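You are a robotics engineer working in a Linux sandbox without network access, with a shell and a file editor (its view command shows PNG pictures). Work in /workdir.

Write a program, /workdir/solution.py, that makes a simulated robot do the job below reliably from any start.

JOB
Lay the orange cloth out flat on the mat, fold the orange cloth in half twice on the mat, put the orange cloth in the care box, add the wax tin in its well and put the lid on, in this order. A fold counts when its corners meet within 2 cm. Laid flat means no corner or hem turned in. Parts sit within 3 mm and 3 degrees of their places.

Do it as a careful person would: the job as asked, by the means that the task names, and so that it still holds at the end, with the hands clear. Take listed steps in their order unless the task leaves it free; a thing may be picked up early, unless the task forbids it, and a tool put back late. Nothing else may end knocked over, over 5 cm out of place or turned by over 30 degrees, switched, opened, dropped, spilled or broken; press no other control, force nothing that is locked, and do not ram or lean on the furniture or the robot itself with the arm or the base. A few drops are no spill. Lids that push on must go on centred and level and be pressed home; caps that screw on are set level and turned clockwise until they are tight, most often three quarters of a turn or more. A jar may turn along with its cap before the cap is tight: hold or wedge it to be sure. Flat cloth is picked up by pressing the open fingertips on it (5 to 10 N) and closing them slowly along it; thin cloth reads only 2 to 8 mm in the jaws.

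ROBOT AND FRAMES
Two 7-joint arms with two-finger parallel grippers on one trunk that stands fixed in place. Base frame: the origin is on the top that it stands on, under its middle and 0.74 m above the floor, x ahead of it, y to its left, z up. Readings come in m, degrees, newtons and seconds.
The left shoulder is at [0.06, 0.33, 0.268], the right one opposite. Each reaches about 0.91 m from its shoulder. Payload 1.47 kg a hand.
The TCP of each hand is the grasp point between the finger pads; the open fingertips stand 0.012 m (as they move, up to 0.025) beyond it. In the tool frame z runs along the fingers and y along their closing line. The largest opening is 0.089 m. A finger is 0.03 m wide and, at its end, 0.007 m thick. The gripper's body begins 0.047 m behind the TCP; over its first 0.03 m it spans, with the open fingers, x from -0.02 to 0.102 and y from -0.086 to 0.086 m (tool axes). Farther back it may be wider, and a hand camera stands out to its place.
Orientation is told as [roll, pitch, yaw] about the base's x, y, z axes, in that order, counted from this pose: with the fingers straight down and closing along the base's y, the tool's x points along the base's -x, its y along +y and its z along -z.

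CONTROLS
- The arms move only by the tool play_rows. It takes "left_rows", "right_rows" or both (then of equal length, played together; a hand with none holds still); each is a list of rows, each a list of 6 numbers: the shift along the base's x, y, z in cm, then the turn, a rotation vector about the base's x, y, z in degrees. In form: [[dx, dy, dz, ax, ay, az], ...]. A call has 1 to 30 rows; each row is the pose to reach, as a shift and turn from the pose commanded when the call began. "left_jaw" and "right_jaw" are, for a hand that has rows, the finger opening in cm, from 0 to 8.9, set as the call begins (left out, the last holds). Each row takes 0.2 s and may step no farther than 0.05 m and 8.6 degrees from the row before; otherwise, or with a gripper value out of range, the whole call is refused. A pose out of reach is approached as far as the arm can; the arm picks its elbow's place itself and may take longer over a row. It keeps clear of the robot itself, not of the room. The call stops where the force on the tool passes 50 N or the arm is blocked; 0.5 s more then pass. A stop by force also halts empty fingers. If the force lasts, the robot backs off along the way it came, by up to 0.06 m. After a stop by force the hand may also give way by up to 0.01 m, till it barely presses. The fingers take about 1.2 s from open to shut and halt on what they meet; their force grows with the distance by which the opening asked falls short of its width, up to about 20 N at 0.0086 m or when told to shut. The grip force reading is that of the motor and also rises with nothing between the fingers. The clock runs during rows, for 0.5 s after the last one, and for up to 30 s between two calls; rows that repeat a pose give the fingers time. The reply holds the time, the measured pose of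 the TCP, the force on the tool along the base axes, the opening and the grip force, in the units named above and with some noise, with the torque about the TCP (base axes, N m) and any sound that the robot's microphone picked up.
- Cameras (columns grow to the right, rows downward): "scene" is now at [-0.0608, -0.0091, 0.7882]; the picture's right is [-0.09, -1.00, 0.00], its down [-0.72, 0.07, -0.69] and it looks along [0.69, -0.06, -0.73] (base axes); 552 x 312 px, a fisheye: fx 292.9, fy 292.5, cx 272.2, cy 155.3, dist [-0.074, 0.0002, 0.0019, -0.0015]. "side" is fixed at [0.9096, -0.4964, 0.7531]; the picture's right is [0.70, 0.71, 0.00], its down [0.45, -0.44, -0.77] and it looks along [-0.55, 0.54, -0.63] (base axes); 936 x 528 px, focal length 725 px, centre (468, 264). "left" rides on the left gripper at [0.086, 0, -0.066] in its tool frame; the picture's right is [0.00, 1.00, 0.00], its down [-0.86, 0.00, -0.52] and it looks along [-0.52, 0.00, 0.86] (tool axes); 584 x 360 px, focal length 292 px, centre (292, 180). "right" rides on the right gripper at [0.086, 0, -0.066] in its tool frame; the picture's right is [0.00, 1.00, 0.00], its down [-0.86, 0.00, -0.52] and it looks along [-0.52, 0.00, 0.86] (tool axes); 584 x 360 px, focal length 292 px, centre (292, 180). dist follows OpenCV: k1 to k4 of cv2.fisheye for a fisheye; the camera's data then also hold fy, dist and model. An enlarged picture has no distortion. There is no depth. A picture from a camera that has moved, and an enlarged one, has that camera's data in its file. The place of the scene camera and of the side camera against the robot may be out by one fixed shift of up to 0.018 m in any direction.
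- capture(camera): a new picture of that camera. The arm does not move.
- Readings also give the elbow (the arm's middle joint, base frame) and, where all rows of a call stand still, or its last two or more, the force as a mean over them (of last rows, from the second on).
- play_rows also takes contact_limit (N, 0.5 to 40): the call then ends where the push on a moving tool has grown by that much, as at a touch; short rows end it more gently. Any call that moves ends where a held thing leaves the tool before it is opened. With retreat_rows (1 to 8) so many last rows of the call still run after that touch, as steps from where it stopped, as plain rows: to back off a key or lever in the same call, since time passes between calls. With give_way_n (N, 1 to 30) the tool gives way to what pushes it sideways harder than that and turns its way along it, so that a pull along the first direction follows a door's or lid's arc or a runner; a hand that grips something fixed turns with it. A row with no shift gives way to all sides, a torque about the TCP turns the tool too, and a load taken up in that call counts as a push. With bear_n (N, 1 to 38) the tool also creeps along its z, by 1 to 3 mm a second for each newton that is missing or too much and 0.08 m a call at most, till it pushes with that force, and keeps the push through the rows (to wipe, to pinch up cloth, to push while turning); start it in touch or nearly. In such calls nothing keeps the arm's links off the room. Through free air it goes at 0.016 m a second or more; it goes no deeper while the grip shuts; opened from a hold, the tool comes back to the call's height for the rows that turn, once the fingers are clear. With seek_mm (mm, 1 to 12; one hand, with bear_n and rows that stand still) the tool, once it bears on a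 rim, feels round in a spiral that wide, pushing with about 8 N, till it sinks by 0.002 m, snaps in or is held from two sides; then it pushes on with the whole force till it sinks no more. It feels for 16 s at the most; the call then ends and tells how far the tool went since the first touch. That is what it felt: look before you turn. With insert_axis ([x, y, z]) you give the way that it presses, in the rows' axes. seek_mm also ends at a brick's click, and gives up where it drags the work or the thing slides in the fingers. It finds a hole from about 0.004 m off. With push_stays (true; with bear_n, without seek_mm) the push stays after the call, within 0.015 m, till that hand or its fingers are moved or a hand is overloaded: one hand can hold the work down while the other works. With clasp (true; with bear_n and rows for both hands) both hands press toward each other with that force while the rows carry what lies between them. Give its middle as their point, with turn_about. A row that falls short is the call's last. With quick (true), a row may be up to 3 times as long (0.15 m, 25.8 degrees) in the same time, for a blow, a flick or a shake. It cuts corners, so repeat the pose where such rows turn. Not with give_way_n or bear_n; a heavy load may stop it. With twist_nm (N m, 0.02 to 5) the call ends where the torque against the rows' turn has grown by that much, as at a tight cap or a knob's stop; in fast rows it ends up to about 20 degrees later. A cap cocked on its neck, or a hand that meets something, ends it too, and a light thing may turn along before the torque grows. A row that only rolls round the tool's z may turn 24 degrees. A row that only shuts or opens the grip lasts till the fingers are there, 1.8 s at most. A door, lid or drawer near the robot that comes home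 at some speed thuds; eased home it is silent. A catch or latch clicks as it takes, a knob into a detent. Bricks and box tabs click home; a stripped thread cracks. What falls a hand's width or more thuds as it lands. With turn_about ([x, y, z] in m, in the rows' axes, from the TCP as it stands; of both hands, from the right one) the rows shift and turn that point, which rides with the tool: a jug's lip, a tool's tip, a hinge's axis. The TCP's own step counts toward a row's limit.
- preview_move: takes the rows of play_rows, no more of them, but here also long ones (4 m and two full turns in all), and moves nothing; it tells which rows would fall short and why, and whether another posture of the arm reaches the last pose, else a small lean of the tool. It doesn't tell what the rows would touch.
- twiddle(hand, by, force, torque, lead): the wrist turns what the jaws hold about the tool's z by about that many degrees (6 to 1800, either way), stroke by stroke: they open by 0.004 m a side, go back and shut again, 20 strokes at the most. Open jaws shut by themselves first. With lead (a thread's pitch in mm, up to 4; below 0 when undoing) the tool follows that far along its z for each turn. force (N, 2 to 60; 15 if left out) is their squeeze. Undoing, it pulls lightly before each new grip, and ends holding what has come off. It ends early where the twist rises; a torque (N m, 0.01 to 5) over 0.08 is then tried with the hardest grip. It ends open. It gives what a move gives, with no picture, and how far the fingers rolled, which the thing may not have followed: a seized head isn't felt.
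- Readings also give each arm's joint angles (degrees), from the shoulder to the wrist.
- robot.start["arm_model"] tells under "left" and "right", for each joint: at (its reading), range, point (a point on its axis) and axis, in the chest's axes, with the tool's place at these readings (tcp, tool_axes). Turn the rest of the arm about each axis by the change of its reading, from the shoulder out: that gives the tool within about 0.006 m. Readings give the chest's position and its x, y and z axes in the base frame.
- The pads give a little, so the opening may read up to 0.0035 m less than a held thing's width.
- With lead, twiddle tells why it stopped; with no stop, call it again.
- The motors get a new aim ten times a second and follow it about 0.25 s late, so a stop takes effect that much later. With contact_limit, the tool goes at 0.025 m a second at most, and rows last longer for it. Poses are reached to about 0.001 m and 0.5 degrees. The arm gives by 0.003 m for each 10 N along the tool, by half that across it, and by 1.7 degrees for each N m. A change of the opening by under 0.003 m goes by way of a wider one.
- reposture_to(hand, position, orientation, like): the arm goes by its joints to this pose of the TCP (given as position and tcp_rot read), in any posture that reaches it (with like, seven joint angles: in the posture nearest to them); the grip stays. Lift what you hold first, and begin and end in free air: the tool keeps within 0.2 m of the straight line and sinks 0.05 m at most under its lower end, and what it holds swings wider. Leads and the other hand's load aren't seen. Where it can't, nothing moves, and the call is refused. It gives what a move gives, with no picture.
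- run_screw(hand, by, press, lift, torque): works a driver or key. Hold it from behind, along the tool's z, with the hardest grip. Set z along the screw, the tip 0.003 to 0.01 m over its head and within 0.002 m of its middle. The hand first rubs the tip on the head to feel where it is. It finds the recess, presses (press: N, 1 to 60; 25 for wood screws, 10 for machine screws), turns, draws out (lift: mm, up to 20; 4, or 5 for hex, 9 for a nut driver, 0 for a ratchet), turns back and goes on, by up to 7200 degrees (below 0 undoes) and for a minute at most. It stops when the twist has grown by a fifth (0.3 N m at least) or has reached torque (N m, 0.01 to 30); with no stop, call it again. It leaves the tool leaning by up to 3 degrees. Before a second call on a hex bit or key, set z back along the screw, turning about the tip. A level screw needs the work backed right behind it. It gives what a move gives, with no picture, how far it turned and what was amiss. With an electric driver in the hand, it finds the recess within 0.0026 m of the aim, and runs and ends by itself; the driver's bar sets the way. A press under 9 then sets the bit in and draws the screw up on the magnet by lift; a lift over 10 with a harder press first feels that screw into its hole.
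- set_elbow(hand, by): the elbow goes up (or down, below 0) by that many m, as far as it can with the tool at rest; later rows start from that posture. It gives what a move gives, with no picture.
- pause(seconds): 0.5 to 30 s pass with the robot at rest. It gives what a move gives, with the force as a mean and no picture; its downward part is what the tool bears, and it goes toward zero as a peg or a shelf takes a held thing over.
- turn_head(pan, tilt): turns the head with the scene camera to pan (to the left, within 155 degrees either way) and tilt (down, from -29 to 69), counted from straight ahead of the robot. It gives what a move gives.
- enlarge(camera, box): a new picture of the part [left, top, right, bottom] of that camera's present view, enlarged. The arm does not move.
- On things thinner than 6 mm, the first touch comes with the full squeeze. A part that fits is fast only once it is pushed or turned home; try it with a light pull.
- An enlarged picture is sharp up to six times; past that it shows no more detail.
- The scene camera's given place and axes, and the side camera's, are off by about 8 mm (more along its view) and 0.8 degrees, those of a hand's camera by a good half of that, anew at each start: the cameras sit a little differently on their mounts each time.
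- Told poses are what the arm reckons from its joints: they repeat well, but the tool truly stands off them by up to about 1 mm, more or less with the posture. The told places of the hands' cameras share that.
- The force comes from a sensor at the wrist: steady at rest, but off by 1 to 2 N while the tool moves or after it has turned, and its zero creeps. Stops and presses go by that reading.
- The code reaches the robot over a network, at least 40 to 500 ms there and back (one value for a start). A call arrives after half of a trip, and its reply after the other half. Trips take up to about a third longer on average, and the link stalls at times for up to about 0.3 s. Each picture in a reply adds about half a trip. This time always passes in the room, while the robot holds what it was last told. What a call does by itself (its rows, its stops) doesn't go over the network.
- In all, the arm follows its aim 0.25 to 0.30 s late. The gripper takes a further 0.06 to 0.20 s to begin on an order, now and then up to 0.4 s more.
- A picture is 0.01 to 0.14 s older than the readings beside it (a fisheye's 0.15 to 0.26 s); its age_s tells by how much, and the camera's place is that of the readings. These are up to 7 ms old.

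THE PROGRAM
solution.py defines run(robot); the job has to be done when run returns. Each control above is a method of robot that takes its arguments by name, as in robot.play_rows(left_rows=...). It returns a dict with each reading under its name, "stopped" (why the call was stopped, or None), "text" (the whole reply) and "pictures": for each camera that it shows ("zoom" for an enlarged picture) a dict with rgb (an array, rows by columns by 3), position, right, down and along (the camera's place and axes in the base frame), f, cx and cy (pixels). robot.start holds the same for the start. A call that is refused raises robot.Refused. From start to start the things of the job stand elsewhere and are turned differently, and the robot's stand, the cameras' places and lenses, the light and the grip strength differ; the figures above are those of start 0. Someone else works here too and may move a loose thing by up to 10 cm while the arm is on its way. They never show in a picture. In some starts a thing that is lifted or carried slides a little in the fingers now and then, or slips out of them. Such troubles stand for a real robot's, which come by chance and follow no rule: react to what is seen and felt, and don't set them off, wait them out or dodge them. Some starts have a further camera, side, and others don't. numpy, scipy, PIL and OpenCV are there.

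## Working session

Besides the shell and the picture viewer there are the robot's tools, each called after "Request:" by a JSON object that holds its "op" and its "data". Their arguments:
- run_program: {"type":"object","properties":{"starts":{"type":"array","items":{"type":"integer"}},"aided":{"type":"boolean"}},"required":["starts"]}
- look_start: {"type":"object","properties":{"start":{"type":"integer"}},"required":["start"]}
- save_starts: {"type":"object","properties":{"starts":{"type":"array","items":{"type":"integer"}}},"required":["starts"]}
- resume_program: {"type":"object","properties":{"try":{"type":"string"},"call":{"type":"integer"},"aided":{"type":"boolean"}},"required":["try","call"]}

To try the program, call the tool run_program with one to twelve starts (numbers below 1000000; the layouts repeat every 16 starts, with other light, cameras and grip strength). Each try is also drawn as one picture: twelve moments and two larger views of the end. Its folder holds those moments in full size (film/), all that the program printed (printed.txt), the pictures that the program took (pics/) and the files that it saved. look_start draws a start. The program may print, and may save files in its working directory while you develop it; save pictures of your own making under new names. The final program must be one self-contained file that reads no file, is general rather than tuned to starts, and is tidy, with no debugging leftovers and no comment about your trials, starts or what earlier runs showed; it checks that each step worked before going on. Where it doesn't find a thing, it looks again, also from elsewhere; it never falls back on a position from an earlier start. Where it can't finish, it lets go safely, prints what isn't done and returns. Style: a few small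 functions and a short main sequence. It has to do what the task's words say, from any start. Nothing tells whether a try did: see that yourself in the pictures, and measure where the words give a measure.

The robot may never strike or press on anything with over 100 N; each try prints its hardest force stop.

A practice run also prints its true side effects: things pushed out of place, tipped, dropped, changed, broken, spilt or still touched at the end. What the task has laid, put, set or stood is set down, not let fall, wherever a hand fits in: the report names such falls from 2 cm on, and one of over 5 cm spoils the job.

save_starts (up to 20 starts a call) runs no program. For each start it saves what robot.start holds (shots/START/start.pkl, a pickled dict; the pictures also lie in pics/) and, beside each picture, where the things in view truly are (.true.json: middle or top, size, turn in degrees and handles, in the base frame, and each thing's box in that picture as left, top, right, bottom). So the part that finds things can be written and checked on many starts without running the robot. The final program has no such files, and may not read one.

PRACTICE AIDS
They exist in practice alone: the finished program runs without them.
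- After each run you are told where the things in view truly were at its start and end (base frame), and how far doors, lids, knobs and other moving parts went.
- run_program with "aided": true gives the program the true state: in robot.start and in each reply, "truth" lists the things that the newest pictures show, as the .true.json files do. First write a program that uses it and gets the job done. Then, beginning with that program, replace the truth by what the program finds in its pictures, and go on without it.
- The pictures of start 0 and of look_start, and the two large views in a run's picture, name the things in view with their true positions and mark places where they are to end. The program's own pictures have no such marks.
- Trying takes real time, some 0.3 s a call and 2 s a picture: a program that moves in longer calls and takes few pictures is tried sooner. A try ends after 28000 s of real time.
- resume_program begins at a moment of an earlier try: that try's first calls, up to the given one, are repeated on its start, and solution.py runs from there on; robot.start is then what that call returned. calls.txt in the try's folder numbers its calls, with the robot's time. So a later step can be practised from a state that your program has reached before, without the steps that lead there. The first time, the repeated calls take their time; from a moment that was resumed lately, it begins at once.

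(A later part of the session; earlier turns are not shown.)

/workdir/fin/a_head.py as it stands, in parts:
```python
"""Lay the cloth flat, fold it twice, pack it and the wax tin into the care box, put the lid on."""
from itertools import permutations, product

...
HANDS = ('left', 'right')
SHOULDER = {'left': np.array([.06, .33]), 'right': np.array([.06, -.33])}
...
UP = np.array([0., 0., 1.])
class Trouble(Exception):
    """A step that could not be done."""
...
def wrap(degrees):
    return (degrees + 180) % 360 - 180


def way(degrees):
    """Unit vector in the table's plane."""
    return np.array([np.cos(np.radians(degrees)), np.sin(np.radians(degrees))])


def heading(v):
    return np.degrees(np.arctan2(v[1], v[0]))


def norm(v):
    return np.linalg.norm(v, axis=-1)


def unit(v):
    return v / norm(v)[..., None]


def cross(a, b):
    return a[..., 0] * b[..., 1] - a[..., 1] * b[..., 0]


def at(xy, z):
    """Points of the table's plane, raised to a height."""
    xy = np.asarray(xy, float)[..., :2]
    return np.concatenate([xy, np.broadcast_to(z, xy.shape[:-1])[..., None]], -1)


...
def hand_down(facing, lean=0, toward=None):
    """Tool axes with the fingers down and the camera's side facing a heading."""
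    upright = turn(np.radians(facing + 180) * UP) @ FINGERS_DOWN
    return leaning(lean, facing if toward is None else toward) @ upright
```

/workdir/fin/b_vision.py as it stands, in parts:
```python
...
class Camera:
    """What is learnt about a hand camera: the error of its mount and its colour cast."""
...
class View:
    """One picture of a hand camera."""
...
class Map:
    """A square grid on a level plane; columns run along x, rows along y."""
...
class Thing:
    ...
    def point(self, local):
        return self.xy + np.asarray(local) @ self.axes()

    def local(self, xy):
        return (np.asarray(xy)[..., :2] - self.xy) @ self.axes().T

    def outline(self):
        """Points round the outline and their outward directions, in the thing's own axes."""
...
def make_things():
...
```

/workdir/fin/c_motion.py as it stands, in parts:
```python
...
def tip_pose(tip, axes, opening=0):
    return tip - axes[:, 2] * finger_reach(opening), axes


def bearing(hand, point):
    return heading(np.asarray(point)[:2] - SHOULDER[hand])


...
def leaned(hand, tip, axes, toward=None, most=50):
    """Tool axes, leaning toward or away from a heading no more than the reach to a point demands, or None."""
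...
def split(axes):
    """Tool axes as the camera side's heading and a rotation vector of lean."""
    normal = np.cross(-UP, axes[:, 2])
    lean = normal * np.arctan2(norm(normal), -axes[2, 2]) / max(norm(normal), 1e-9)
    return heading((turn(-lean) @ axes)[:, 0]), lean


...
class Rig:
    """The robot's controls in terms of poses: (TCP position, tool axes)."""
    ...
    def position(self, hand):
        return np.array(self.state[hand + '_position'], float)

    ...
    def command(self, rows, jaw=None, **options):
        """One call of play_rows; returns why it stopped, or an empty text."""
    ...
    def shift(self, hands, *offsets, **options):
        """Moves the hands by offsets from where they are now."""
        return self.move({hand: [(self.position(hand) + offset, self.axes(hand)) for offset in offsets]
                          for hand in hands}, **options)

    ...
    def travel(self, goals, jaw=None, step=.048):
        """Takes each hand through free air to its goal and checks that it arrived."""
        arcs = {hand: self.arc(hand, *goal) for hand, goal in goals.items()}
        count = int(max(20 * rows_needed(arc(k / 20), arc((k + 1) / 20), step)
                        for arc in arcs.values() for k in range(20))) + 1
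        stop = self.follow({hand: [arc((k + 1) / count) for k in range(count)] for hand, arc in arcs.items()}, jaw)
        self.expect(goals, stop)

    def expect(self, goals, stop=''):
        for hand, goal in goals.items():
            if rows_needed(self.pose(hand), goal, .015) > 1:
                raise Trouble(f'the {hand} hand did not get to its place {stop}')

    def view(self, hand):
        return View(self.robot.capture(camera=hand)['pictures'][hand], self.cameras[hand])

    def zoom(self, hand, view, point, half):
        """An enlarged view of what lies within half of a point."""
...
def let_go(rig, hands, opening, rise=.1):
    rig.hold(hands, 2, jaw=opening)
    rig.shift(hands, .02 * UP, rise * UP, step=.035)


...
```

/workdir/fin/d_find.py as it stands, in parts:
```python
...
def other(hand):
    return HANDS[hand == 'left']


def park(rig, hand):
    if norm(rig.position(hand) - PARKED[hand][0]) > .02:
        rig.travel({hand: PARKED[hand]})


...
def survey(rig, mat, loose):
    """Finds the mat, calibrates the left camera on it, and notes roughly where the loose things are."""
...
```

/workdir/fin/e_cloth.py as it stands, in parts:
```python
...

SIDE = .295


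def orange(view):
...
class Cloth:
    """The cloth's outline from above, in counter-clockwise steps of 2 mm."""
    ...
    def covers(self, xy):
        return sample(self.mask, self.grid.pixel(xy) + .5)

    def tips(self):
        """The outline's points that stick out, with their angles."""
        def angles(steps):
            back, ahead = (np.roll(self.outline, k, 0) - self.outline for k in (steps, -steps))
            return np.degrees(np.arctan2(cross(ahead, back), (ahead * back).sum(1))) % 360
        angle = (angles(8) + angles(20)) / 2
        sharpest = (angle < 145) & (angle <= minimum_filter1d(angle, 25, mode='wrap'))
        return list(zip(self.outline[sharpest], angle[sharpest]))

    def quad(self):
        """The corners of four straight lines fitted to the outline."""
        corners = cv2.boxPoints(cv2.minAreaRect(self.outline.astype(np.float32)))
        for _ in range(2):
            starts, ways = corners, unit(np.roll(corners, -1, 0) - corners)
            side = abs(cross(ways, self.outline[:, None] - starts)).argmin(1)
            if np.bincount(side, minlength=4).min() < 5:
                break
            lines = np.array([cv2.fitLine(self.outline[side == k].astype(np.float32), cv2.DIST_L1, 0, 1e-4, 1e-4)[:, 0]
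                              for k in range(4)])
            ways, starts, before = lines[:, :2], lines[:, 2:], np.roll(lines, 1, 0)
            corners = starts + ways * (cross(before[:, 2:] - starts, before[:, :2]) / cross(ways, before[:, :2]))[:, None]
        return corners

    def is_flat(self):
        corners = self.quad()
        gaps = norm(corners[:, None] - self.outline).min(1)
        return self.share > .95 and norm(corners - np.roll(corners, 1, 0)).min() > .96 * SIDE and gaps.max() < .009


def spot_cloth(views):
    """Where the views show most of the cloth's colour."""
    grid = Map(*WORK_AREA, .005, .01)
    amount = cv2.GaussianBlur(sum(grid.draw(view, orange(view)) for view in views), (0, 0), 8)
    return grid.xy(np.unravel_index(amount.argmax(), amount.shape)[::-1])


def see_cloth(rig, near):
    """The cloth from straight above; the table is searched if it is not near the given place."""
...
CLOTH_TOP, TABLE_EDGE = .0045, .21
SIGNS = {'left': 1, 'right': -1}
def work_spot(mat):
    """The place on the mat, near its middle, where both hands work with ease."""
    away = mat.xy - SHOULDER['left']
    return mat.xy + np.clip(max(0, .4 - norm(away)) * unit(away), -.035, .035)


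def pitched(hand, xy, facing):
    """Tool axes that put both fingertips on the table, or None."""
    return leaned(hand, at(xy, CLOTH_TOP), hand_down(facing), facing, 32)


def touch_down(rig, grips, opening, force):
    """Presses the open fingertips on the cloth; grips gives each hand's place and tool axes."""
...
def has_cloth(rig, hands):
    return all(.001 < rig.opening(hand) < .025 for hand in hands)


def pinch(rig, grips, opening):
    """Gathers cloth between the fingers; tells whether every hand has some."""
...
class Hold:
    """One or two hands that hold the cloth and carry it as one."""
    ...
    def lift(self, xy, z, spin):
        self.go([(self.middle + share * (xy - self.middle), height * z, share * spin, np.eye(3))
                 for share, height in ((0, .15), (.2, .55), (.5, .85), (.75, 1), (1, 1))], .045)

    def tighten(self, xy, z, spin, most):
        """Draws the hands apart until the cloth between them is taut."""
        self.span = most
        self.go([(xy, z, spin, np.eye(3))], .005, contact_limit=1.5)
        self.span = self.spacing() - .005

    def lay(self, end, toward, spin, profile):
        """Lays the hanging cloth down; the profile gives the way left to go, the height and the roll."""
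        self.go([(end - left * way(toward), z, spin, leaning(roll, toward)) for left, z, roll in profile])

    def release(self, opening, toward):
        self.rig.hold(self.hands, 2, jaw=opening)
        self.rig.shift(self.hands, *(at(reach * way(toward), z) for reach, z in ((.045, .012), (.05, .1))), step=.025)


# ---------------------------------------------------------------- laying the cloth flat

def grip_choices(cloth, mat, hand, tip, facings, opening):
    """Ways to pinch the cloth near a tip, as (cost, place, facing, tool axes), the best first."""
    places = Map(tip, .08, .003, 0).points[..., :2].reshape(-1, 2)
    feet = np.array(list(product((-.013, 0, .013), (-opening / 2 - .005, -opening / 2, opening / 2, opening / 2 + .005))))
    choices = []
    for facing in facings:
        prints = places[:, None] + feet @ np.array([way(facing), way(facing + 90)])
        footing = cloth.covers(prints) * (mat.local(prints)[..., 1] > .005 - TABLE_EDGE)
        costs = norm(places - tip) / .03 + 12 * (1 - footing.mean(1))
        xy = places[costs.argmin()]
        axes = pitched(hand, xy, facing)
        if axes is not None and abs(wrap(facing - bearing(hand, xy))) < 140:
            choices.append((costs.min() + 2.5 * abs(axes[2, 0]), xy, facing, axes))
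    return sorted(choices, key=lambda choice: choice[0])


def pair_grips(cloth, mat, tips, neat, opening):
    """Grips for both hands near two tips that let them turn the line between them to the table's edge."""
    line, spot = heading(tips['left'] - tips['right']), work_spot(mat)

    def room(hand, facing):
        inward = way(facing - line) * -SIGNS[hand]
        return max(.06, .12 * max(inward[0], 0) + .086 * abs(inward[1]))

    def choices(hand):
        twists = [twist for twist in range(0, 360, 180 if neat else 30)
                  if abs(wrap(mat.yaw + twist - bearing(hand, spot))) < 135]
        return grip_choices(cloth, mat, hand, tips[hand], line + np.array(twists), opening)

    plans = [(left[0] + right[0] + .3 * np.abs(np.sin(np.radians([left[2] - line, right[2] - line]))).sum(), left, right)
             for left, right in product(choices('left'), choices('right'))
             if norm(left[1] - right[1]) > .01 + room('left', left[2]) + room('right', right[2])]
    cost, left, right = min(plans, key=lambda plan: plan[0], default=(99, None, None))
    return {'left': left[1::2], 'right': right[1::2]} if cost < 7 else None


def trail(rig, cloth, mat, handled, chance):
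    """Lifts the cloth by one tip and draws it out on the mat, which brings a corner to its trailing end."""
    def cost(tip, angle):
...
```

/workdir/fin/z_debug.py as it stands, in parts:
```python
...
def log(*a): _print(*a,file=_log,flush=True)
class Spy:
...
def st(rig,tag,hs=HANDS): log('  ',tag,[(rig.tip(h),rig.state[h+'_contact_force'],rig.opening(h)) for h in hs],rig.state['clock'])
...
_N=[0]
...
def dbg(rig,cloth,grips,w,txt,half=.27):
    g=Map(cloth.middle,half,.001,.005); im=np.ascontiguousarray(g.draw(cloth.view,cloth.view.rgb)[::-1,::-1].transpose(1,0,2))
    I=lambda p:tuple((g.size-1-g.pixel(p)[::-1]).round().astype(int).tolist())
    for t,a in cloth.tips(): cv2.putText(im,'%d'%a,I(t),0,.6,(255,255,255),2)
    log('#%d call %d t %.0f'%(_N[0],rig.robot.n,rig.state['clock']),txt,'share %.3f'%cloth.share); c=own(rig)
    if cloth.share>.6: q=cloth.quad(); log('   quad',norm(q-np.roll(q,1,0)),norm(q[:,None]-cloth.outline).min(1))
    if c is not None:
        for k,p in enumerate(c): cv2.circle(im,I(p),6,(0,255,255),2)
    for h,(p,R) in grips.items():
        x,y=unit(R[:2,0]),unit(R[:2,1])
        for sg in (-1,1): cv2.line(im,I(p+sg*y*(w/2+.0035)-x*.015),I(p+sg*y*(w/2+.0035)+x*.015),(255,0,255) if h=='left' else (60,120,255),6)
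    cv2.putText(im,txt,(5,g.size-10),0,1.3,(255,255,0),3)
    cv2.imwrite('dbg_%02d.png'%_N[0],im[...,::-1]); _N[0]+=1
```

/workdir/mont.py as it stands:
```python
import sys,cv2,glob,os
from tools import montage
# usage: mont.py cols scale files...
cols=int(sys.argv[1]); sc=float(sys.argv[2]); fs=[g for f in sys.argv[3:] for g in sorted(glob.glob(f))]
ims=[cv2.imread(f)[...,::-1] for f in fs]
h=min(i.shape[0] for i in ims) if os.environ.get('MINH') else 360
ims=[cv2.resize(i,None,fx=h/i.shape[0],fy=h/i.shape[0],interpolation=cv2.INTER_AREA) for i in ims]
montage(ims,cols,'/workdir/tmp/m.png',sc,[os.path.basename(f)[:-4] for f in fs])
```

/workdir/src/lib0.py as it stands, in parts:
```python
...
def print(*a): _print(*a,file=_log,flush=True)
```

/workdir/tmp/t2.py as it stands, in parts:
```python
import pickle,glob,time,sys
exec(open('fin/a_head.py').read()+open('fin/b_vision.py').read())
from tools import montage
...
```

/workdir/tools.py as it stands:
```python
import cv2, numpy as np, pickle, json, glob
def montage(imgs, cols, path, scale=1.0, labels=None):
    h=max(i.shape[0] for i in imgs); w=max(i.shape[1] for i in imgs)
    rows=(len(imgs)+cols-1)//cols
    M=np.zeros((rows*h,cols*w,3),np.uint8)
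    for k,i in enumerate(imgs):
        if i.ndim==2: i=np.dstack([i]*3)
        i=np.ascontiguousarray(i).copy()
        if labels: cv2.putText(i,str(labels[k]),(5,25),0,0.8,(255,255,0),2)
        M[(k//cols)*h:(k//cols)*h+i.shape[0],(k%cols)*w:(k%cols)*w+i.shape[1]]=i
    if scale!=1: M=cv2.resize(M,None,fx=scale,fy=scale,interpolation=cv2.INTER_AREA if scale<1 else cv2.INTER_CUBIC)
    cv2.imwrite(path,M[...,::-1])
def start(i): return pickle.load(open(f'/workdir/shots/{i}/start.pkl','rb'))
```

View /workdir/tmp/m.png

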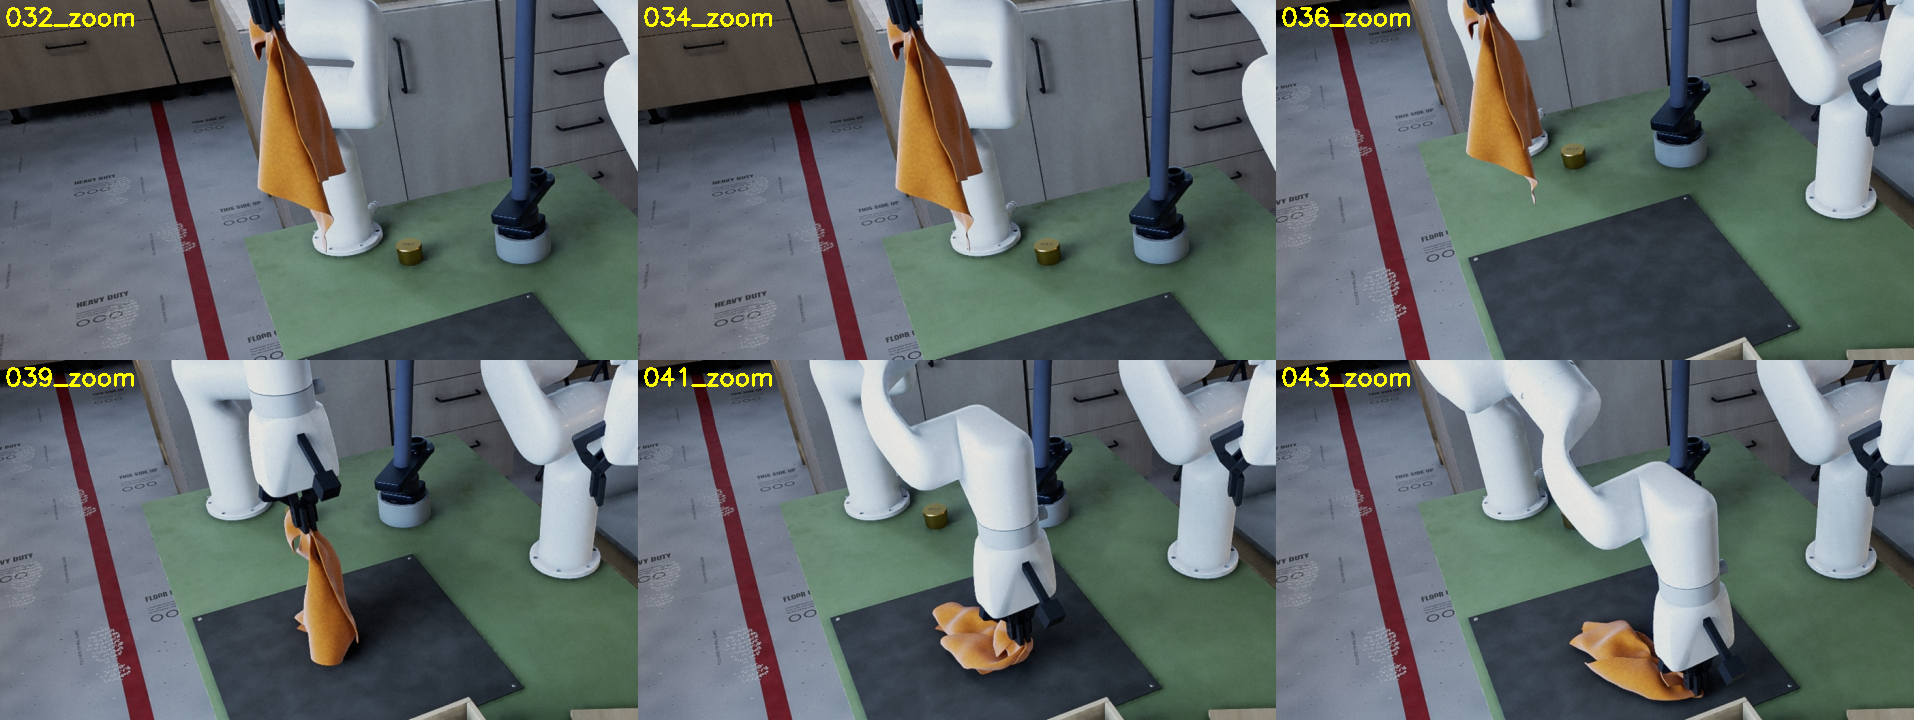

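```bash
cd /workdir && grep -A1 '^#' runs/027_start4/log.txt | grep -v '^--' | tail -18 | cut -c1-150;  grep -A1 '^#' runs/027_start1/log.txt | grep -v '^--' | tail -6 | cut -c1-150; tail -1 runs/027_start1/log.txt; MINH=1 python3 mont.py 4 .9 runs/027_start4/dbg_09.png runs/027_start4/dbg_10.png runs/027_start1/dbg_10.png runs/027_start1/dbg_11.png
```

```text
#3 call 53 t 140 hem 0.0 share 0.852
   own  [[0.232, 0.293, 0.019], [0.228, 0.002, 0.004], [0.453, 0.008, 0.006], [0.447, 0.289, 0.023]] 0.85 0.026
#4 call 66 t 176 hem -0.1 share 0.718
   own  [[0.501, 0.28, -0.092], [0.513, 0.0, -0.075], [0.284, 0.006, 0.004], [0.306, 0.299, 0.004]] 0.77 0.012
#5 call 79 t 211 draw share 0.746
   own  [[0.287, 0.299, 0.004], [0.28, 0.002, 0.004], [0.507, -0.004, -0.074], [0.519, 0.287, -0.075]] 0.79 0.009
#6 call 89 t 233 hem -0.6 share 1.014
   own  [[0.206, 0.295, 0.006], [0.196, 0.003, 0.004], [0.494, -0.005, 0.004], [0.505, 0.286, 0.006]] 1.0 0.013
#7 call 102 t 272 draw share 0.732
   own  [[0.501, 0.285, -0.073], [0.513, 0.007, -0.09], [0.299, -0.025, 0.004], [0.279, 0.273, 0.004]] 0.78 0.009
#8 call 111 t 290 hem -0.5 share 1.008
   own  [[0.474, 0.287, 0.004], [0.488, 0.001, 0.006], [0.192, -0.023, 0.004], [0.179, 0.273, 0.004]] 1.0 0.012
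#9 call 124 t 326 draw share 0.698
   own  [[0.503, 0.286, -0.072], [0.506, 0.002, -0.071], [0.315, -0.007, 0.004], [0.315, 0.289, 0.004]] 0.74 0.008
#10 call 133 t 346 hem -0.4 share 0.940
   own  [[0.483, 0.292, 0.006], [0.486, 0.002, 0.01], [0.227, -0.005, 0.004], [0.227, 0.288, 0.005]] 0.92 0.013
#11 call 146 t 381 draw share 0.696
   own  [[0.502, 0.289, -0.073], [0.509, 0.001, -0.073], [0.315, -0.005, 0.004], [0.316, 0.291, 0.004]] 0.72 0.008
#9 call 138 t 388 hem 0.3 share 0.881
   own  [[0.611, 0.052, 0.012], [0.449, 0.195, 0.016], [0.244, 0.0, 0.004], [0.41, -0.153, 0.017]] 0.87 0.02
#10 call 151 t 423 draw share 0.693
   own  [[0.522, 0.17, 0.004], [0.663, 0.007, -0.086], [0.47, -0.198, -0.085], [0.313, -0.032, 0.004]] 0.75 0.011
#11 call 160 t 444 FLAT share 0.988
   own  [[0.437, 0.257, 0.004], [0.632, 0.044, 0.016], [0.44, -0.161, 0.008], [0.236, 0.043, 0.004]] 0.97 0.016
   quad [0.2984 0.286  0.2903 0.2987] [0.0015 0.0007 0.0084 0.0058]
```

View /workdir/tmp/m.png

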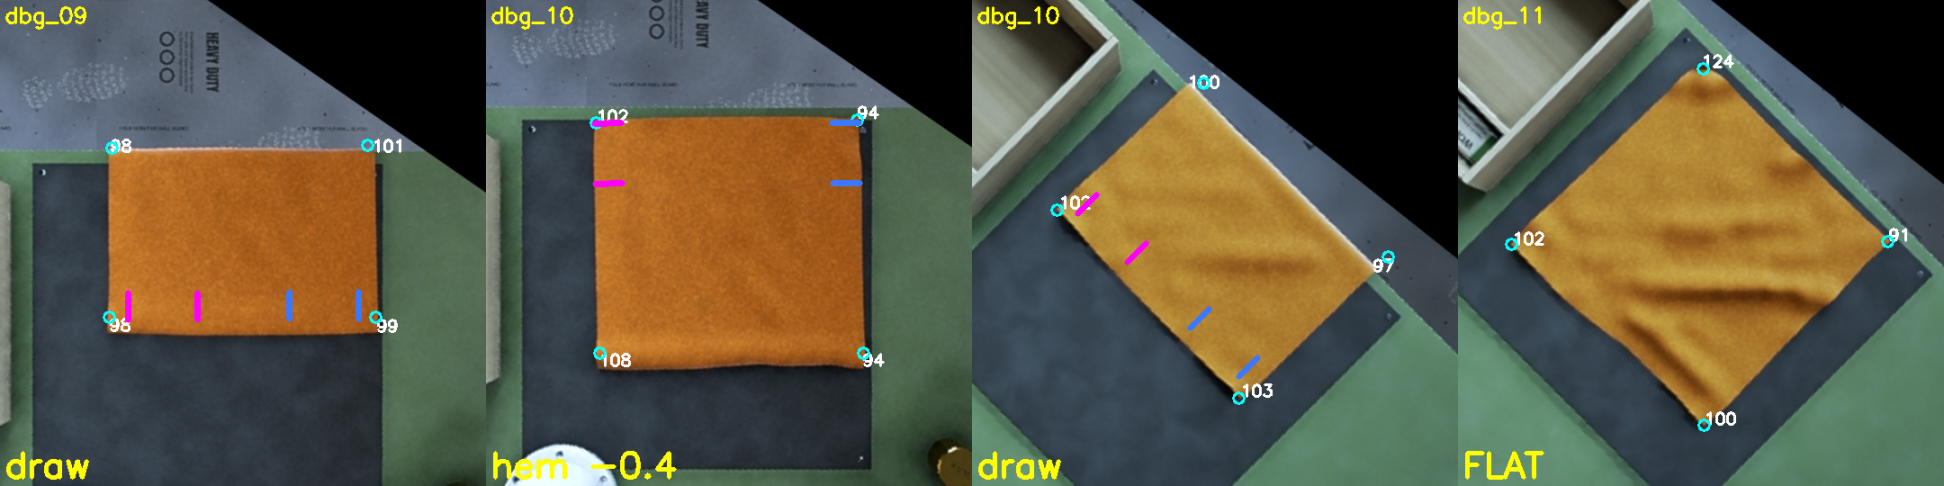

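```bash
cd /workdir && for s in 12 4 1; do python3 - <<EOF
import re
print(' '.join('%d:%d/%d'%(float(l.split()[0]),*[float(q.split(',')[2]) for q in re.findall(r'q\[(.*?)\]',l)]) for l in list(open('runs/027_start$s/trace.txt'))[::3]))
EOF
done
```

```text
5:26/-11 14:15/-11 33:-2/-11 40:-2/16 46:-2/16 55:-2/23 65:-2/-9 73:46/20 82:50/19 90:54/12 97:64/-7 105:85/24 115:94/21 123:50/32 130:58/0 138:77/44 148:88/39 156:104/21 163:96/0 174:79/53 180:74/54 187:20/-6 196:45/28 208:14/20 214:21/10 224:9/-7 231:22/32 237:21/41
5:-3/-12 14:15/-12 32:-1/-12 38:-1/11 44:-1/11 54:-1/23 63:-1/-7 72:58/18 82:66/17 90:20/14 100:20/-6 109:-3/24 119:-3/21 128:-31/24 137:-32/-5 145:50/28 154:43/26 163:15/15 171:15/-5 181:36/26 190:40/23 198:33/16 207:38/-4 217:29/37 223:30/37 230:22/-9 239:44/26 249:36/24 258:3/11 267:2/-8 276:0/33 282:6/33 289:0/-13 297:15/5 308:9/18 315:16/8 325:5/-11 334:9/25 339:10/35 350:26/4 354:23/1 364:11/12 373:27/3 385:18/26 391:19/21
6:-42/-8 17:-13/-8 30:10/-8 47:-35/20 52:-35/27 63:-35/9 71:-35/23 85:-35/-4 93:-35/18 101:-35/23 111:-35/24 121:-14/-2 131:-29/19 143:-28/19 153:-14/-2 164:-29/19 171:-23/30 179:-21/12 189:-13/0 199:-35/34 203:-35/32 214:-35/15 222:-35/32 235:-23/38 240:-22/31 251:-21/48 261:-17/27 270:-32/3 279:-20/17 287:-18/16 297:-21/15 307:-21/9 319:-18/57 324:-15/47 337:-29/64 344:-25/90 355:-21/59 361:-21/58 373:-25/61 381:-21/89 392:-21/82 397:-17/103 408:-19/60 416:-10/120 427:-24/87 432:-20/103 441:-25/21
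```

```bash
cd /workdir && python3 - <<'EOF'
s=open('fin/e_cloth.py').read()
a=s.index('    def tips(self):'); b=s.index('    def quad(self):')
s=s[:a]+'''    def tips(self):
        """The points of the outline that stick out."""
        def angles(steps):
            back, ahead = (np.roll(self.outline, k, 0) - self.outline for k in (steps, -steps))
            return np.degrees(np.arctan2(cross(ahead, back), (ahead * back).sum(1))) % 360

        def inward(xy):
            around = way(np.arange(0, 360, 6)).T * np.array([.02, .035, .05])[:, None, None]
            return heading((around * self.covers(xy + around)[..., None]).sum((0, 1)))
        angle = (angles(8) + angles(20)) / 2
        sharpest = (angle < 145) & (angle <= minimum_filter1d(angle, 25, mode='wrap'))
        return [Tip(xy, degrees, inward(xy)) for xy, degrees in zip(self.outline[sharpest], angle[sharpest])]

'''+s[b:]
s=s.replace('SIDE = .295\n',"SIDE = .295\nTip = namedtuple('Tip', 'xy angle inward')\n")
s=s.replace("return self.share > .95 and norm(corners - np.roll(corners, 1, 0)).min() > .96 * SIDE and gaps.max() < .009","return self.share > .97 and norm(corners - np.roll(corners, 1, 0)).min() > .965 * SIDE and gaps.max() < .008")
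a=s.index('# ---------------------------------------------------------------- laying the cloth flat')
s=s[:a]+'''# ---------------------------------------------------------------- laying the cloth flat

def grip_choices(mat, hand, tip, spin=None):
    """Ways to pinch the cloth at a tip, as (cost, place, tool axes); spin is the turn that the hand must still allow."""
    xy, choices = tip.xy + np.interp(tip.angle, (70, 100), (.033, .04)) * way(tip.inward), []
    for skew in range(0, 360, 20):
        facing = tip.inward + skew
        axes = pitched(hand, xy, facing)
        twist = wrap(facing - bearing(hand, xy))
        later = twist if spin is None else twist + spin + wrap(bearing(hand, xy) - bearing(hand, work_spot(mat)))
        if axes is not None and max(abs(twist), abs(later)) < 140 and mat.local(xy)[1] > .025 - TABLE_EDGE:
            choices.append((1.5 * np.sin(np.radians(skew)) ** 2 + 2 * abs(axes[2, 0]), xy, axes))
    return sorted(choices, key=lambda choice: choice[0])


def tip_grips(mat, right, left):
    """Grips at two tips that leave the hands room beside each other, or None."""
    along = unit(left.xy - right.xy)
    spin = wrap(mat.yaw - heading(along))

    def room(axes, inward):
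        return max(.06, .12 * max(axes[:2, 0] @ inward, 0) + .086 * abs(axes[:2, 1] @ inward)) - .07 * axes[:2, 2] @ inward

    plans = [(a[0] + b[0], {'left': a[1:], 'right': b[1:]})
             for a, b in product(grip_choices(mat, 'left', left, spin), grip_choices(mat, 'right', right, spin))
             if norm(a[1] - b[1]) > .015 + room(a[2], -along) + room(b[2], along)]
    return min(plans, key=lambda plan: plan[0])[1] if plans else None


def hem_grips(cloth, mat, right, left):
    """Grips just inside two clean corners that close square to the hem between them, or None."""
    line = heading(left.xy - right.xy)
    feet = np.array(list(product((-.013, 0, .013), (-.035, -.03, .03, .035)))) @ np.array([way(line), way(line + 90)])
    grips = {}
    for hand, tip in (('left', left), ('right', right)):
        places = Map(tip.xy, .06, .002, 0).points[..., :2].reshape(-1, 2)
        xy = places[(norm(places - tip.xy) - .4 * cloth.covers(places[:, None] + feet).mean(1)).argmin()]
        grips[hand] = xy, pitched(hand, xy, line)
        if grips[hand][1] is None or abs(wrap(line - bearing(hand, xy))) > 150:
            return None
    return grips


def draw_out(rig, mat, hand):
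    """Lets the cloth hang from one hand and drags it out over the mat; a corner ends up trailing."""
    park(rig, other(hand))
    toward = (mat.yaw + 90) / 2
    end = work_spot(mat) + .15 * way(toward)
    start = at(end - .5 * way(toward), .4)
    rig.shift([hand], max(.01, .22 - rig.tip(hand)[2]) * UP)
    if has_cloth(rig, [hand]):
        rig.travel({hand: tip_pose(start, leaned(hand, start, hand_down(bearing(hand, end))))})
        Hold(rig, [hand], upright=True).lay(end, toward, 0, ((.42, .33, 0), (.3, .24, 0), (.17, .15, 0), (.07, .075, 0), (0, .015, 0)))
    if not has_cloth(rig, [hand]):
        return 'lost', []
    let_go(rig, [hand], .04)
    return 'trail', [end]


def trail(rig, cloth, mat, handled, chance):
    """Picks the cloth up by the tip that is likeliest a corner, and drags it out."""
    def cost(tip):
        return tip.angle / 40 - norm(tip.xy - np.mean(handled or [cloth.middle], 0)) / .05 + chance.normal(0, .3)
    for tip, hand in product(sorted(cloth.tips(), key=cost), ('right', 'left')):
        choices = grip_choices(mat, hand, tip)
        if choices and norm(tip.xy - SHOULDER[hand]) < .7 and abs(bearing(hand, tip.xy) + 10 * SIGNS[hand]) < 82:
            dbg(rig, cloth, {hand: choices[0][1:]}, .05, 'trail')
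            park(rig, other(hand))
            return draw_out(rig, mat, hand) if pinch(rig, {hand: choices[0][1:]}, .05) else ('lost', [])
    raise Trouble('the cloth is out of reach')


def spread(rig, mat, grips, kind):
    """Hangs the cloth between both hands and lays it toward the table's edge, a hem even over that edge."""
    if not pinch(rig, grips, .06 if kind == 'hem' else .05):
        return 'lost', []
    hold, toward, side = Hold(rig, HANDS, upright=True), mat.yaw - 90, mat.local(work_spot(mat))[0]
    end, length, low = (mat.point([side, -.235]), .305, .004) if kind == 'hem' else (mat.point([2 * side, -.18]), .265, .014)
    spin = wrap(mat.yaw - hold.line)
    hold.span -= .004
    hold.lift(end - length * way(toward), .31, spin); span0 = hold.span
    if has_cloth(rig, HANDS):
        hold.tighten(end - length * way(toward), .31, spin, .37); log('   span', span0, hold.span); st(rig, 'taut')
    holding = [hand for hand in HANDS if has_cloth(rig, [hand])]
    if len(holding) < 2:
        return draw_out(rig, mat, holding[0]) if holding else ('lost', [])
    hold.lay(end, toward, spin, [(share * length, z, 0) for share, z in
                                 ((1, .27), (.8, .225), (.5, .15), (.25, .075), (.07, .028), (0, low))])
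    handled = [rig.tip(hand)[:2] for hand in HANDS]
    hold.release(.03, toward)
    return kind, handled


def pair_plans(cloth, mat, last, handled, chance):
    """Pairs of tips that may be two corners, as (cost, kind, right tip, left tip), the likeliest first."""
    plans = []
    for right, left in permutations(cloth.tips(), 2):
        along, angles = left.xy - right.xy, np.array([right.angle, left.angle])
        length, offsets = norm(along), cross(unit(along), cloth.outline - right.xy)
        bulge, body_ahead = min(offsets.max(), -offsets.min()), offsets.mean() < 0
        stale = np.array([any(norm(tip.xy - place) < .1 for place in handled) for tip in (right, left)])
        doubt = (np.maximum(angles - 108, 0) / (20 + 30 * stale)).sum() + (0, .5, 2)[stale.sum()] + chance.normal(0, .15)
        if abs(wrap(heading(along) - (mat.yaw + 90) / 2)) > 88 or length < .19:
            continue
        if cloth.share > .68 and length > .27 and bulge < .015 and abs(angles - 100).max() < 20 and body_ahead:
            plans.append((doubt + abs(wrap(heading(along) - mat.yaw)) / 60 - 1, 'hem', right, left))
        plans.append((doubt + max(.28 - length, 2 * (length - .31), 0) / .05 + bulge / .03 + (last == 'trail'), 'side', right, left))
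        if last == 'trail':
            plans.append((doubt + max(.34 - length, 0) / .035, 'diagonal', right, left))
    return sorted((plan for plan in plans if plan[0] < 3.5), key=lambda plan: plan[0])


def draw_in(rig, cloth, mat):
    """Slides a cloth whose far hem hangs over the table's edge on to the mat, if the rest of it is flat."""
    corners = cloth.quad()
    right, left = sorted(corners[np.argsort(mat.local(corners)[:, 1])[2:]], key=lambda corner: mat.local(corner)[0])
    gaps = norm(np.array([right, left])[:, None] - cloth.outline).min(1)
    if norm(left - right) < .965 * SIDE or gaps.max() > .008 or cloth.share < .6:
        return False
    along, front = unit(left - right), way(mat.yaw - 90)
    slide = mat.xy + .8 * (work_spot(mat) - mat.xy) - SIDE / 2 * front - (left + right) / 2
    places = {'left': left - .055 * along + .035 * front, 'right': right + .055 * along + .035 * front}
    grips = {hand: (xy, leaned(hand, at(xy + slide - .03 * front, 0), hand_down(mat.yaw - 90), mat.yaw - 90))
             for hand, xy in places.items()}
    dbg(rig, cloth, grips, .07, 'draw')
    touch_down(rig, grips, .07, 7)
    rig.command({hand: [[*100 * share * slide, 0, 0, 0, 0] for share in np.arange(1, 16) / 15] for hand in HANDS}, bear_n=7); st(rig, 'drawn')
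    rig.shift(HANDS, .1 * UP)
    return True


def lay_flat(rig, mat, near, chance):
    """Works on the cloth until it lies flat on the mat."""
    last, handled = '', []
    for _ in range(9):
        cloth = see_cloth(rig, near)
        if cloth.is_flat() and abs(mat.local(cloth.outline)).max() < mat.half[0] + .003:
            dbg(rig, cloth, {}, 0, 'FLAT')
            return cloth
        near = work_spot(mat)
        if last == 'hem' and draw_in(rig, cloth, mat):
            last, handled = '', []
            continue
        for cost, kind, right, left in pair_plans(cloth, mat, last, handled, chance) if norm(cloth.middle - near) < .2 else []:
            grips = hem_grips(cloth, mat, right, left) if kind == 'hem' else tip_grips(mat, right, left)
            if grips:
                dbg(rig, cloth, grips, .06 if kind == 'hem' else .05, '%s %.1f' % (kind, cost))
                move = spread(rig, mat, grips, kind)
                break
            log('   no grips', kind, cost)
        else:
            move = trail(rig, cloth, mat, handled, chance)
        last, handled = move if move[0] != 'lost' else (last, handled)
    raise Trouble('the cloth did not come to lie flat')


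'''
open('fin/e_cloth.py','w').write(s)
s=open('fin/a_head.py').read()
s=s.replace('from itertools','from collections import namedtuple\nfrom itertools')
open('fin/a_head.py','w').write(s)
s=open('fin/c_motion.py').read()
s=s.replace('''        self.expect(goals, stop)
''','''        self.expect(goals, stop)
        for hand in goals:
            self.raise_elbow(hand)

    def raise_elbow(self, hand):
        """Brings an elbow that has strayed sideways back over its arm."""
        elbow = np.array(self.state[hand + '_elbow'][:2]) - SHOULDER[hand]
        if abs(cross(way(bearing(hand, self.position(hand) - .25 * self.axes(hand)[:, 2])), elbow)) > .07:
            with suppress(self.robot.Refused):
                self.state = self.robot.set_elbow(hand=hand, by=.15); log('   elbow', hand, elbow, self.state[hand + '_elbow'], self.state[hand + '_joint angles'])
''')
open('fin/c_motion.py','w').write(s)
s=open('fin/a_head.py').read()
s=s.replace('from itertools','from contextlib import suppress\nfrom itertools')
open('fin/a_head.py','w').write(s)
s=open('fin/z_debug.py').read()
s=s.replace("for t,a in cloth.tips(): cv2","for t,a,_ in cloth.tips(): cv2")
open('fin/z_debug.py','w').write(s)
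EOF
cat > src/g1.py <<'EOF'
def quick(robot):
    rig=Rig(Spy(robot)); mat,box,lid,tin=make_things()
    views=survey(rig,mat,[box,lid,tin]); log('mat',mat.pose,rig.cameras['left'].mount.tolist(),rig.cameras['left'].greens[0])
    return rig,mat,box,lid,tin,views
def run(robot):
    rig,mat,box,lid,tin,views=quick(robot)
    chance=np.random.default_rng(0)
    try: lay_flat(rig,mat,spot_cloth(views),chance); print('flat',_N[0],rig.state['clock'])
    except Trouble as e: log('TROUBLE',e); print(e)
EOF
./mk.sh fin/a_head.py fin/b_vision.py fin/c_motion.py fin/d_find.py fin/e_cloth.py fin/z_debug.py src/g1.py
cat > tmp/t4.py <<'EOF'
import sys,glob,json,os; os.chdir('/workdir/tmp')
exec(open('/workdir/solution.py').read())
def load(f):
    j=json.load(open(f[:-4]+'.json')); j=dict(j); j['rgb']=cv2.imread(f)[...,::-1].copy(); return j
import time
for d,pose in (('027_start0',[.403,.064,45]),('027_start4',[.29,.18,90])):
    mat=make_things()[0]; mat.pose=np.array(pose)
    for f in sorted(glob.glob(f'/workdir/runs/{d}/pics/*_left.png'))[5:11]:
        v=View(load(f),Camera()); t=time.time(); c=Cloth(v,work_spot(mat))
        out=[]
        for last in ('trail','side'):
            for cost,kind,r,l in pair_plans(c,mat,last,[],np.random.default_rng(0))[:2]:
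                g=hem_grips(c,mat,r,l) if kind=='hem' else tip_grips(mat,r,l)
                out.append((kind,round(float(cost),1),g is not None))
        print(f[-12:],out,round(time.time()-t,2))
EOF
python3 tmp/t4.py
```

```text
09:42:40
016_left.png [('diagonal', 2.8, False), ('side', 2.6, False), ('side', 2.8, False)] 0.26
037_left.png [('side', 2.6, False)] 0.08
057_left.png [('diagonal', 1.3, True), ('side', 1.7, True), ('side', 0.7, True), ('side', 1.7, True)] 0.09
074_left.png [('diagonal', 2.5, True), ('diagonal', 2.8, True), ('side', 2.1, True), ('side', 2.2, True)] 0.09
090_left.png [('diagonal', 1.5, False), ('side', 2.1, True), ('side', 1.1, True), ('side', 1.7, False)] 0.08
107_left.png [('diagonal', 0.6, True), ('diagonal', 1.7, True), ('side', 1.1, True), ('side', 2.9, True)] 0.09
014_left.png [] 0.06
035_left.png [('diagonal', 1.5, True), ('side', 2.5, True), ('side', 1.5, True), ('side', 2.3, True)] 0.09
052_left.png [('diagonal', 1.8, True), ('diagonal', 2.0, False), ('side', 1.4, True), ('side', 1.7, False)] 0.08
069_left.png [('hem', -1.0, True), ('diagonal', -0.0, True), ('hem', -1.0, True), ('side', 0.2, True)] 0.13
086_left.png [('hem', -0.9, True), ('diagonal', -0.1, True), ('hem', -0.9, True), ('side', 0.1, False)] 0.08
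102_left.png [('hem', -1.0, True), ('diagonal', -0.1, False), ('hem', -1.0, True), ('side', 0.1, False)] 0.08
```

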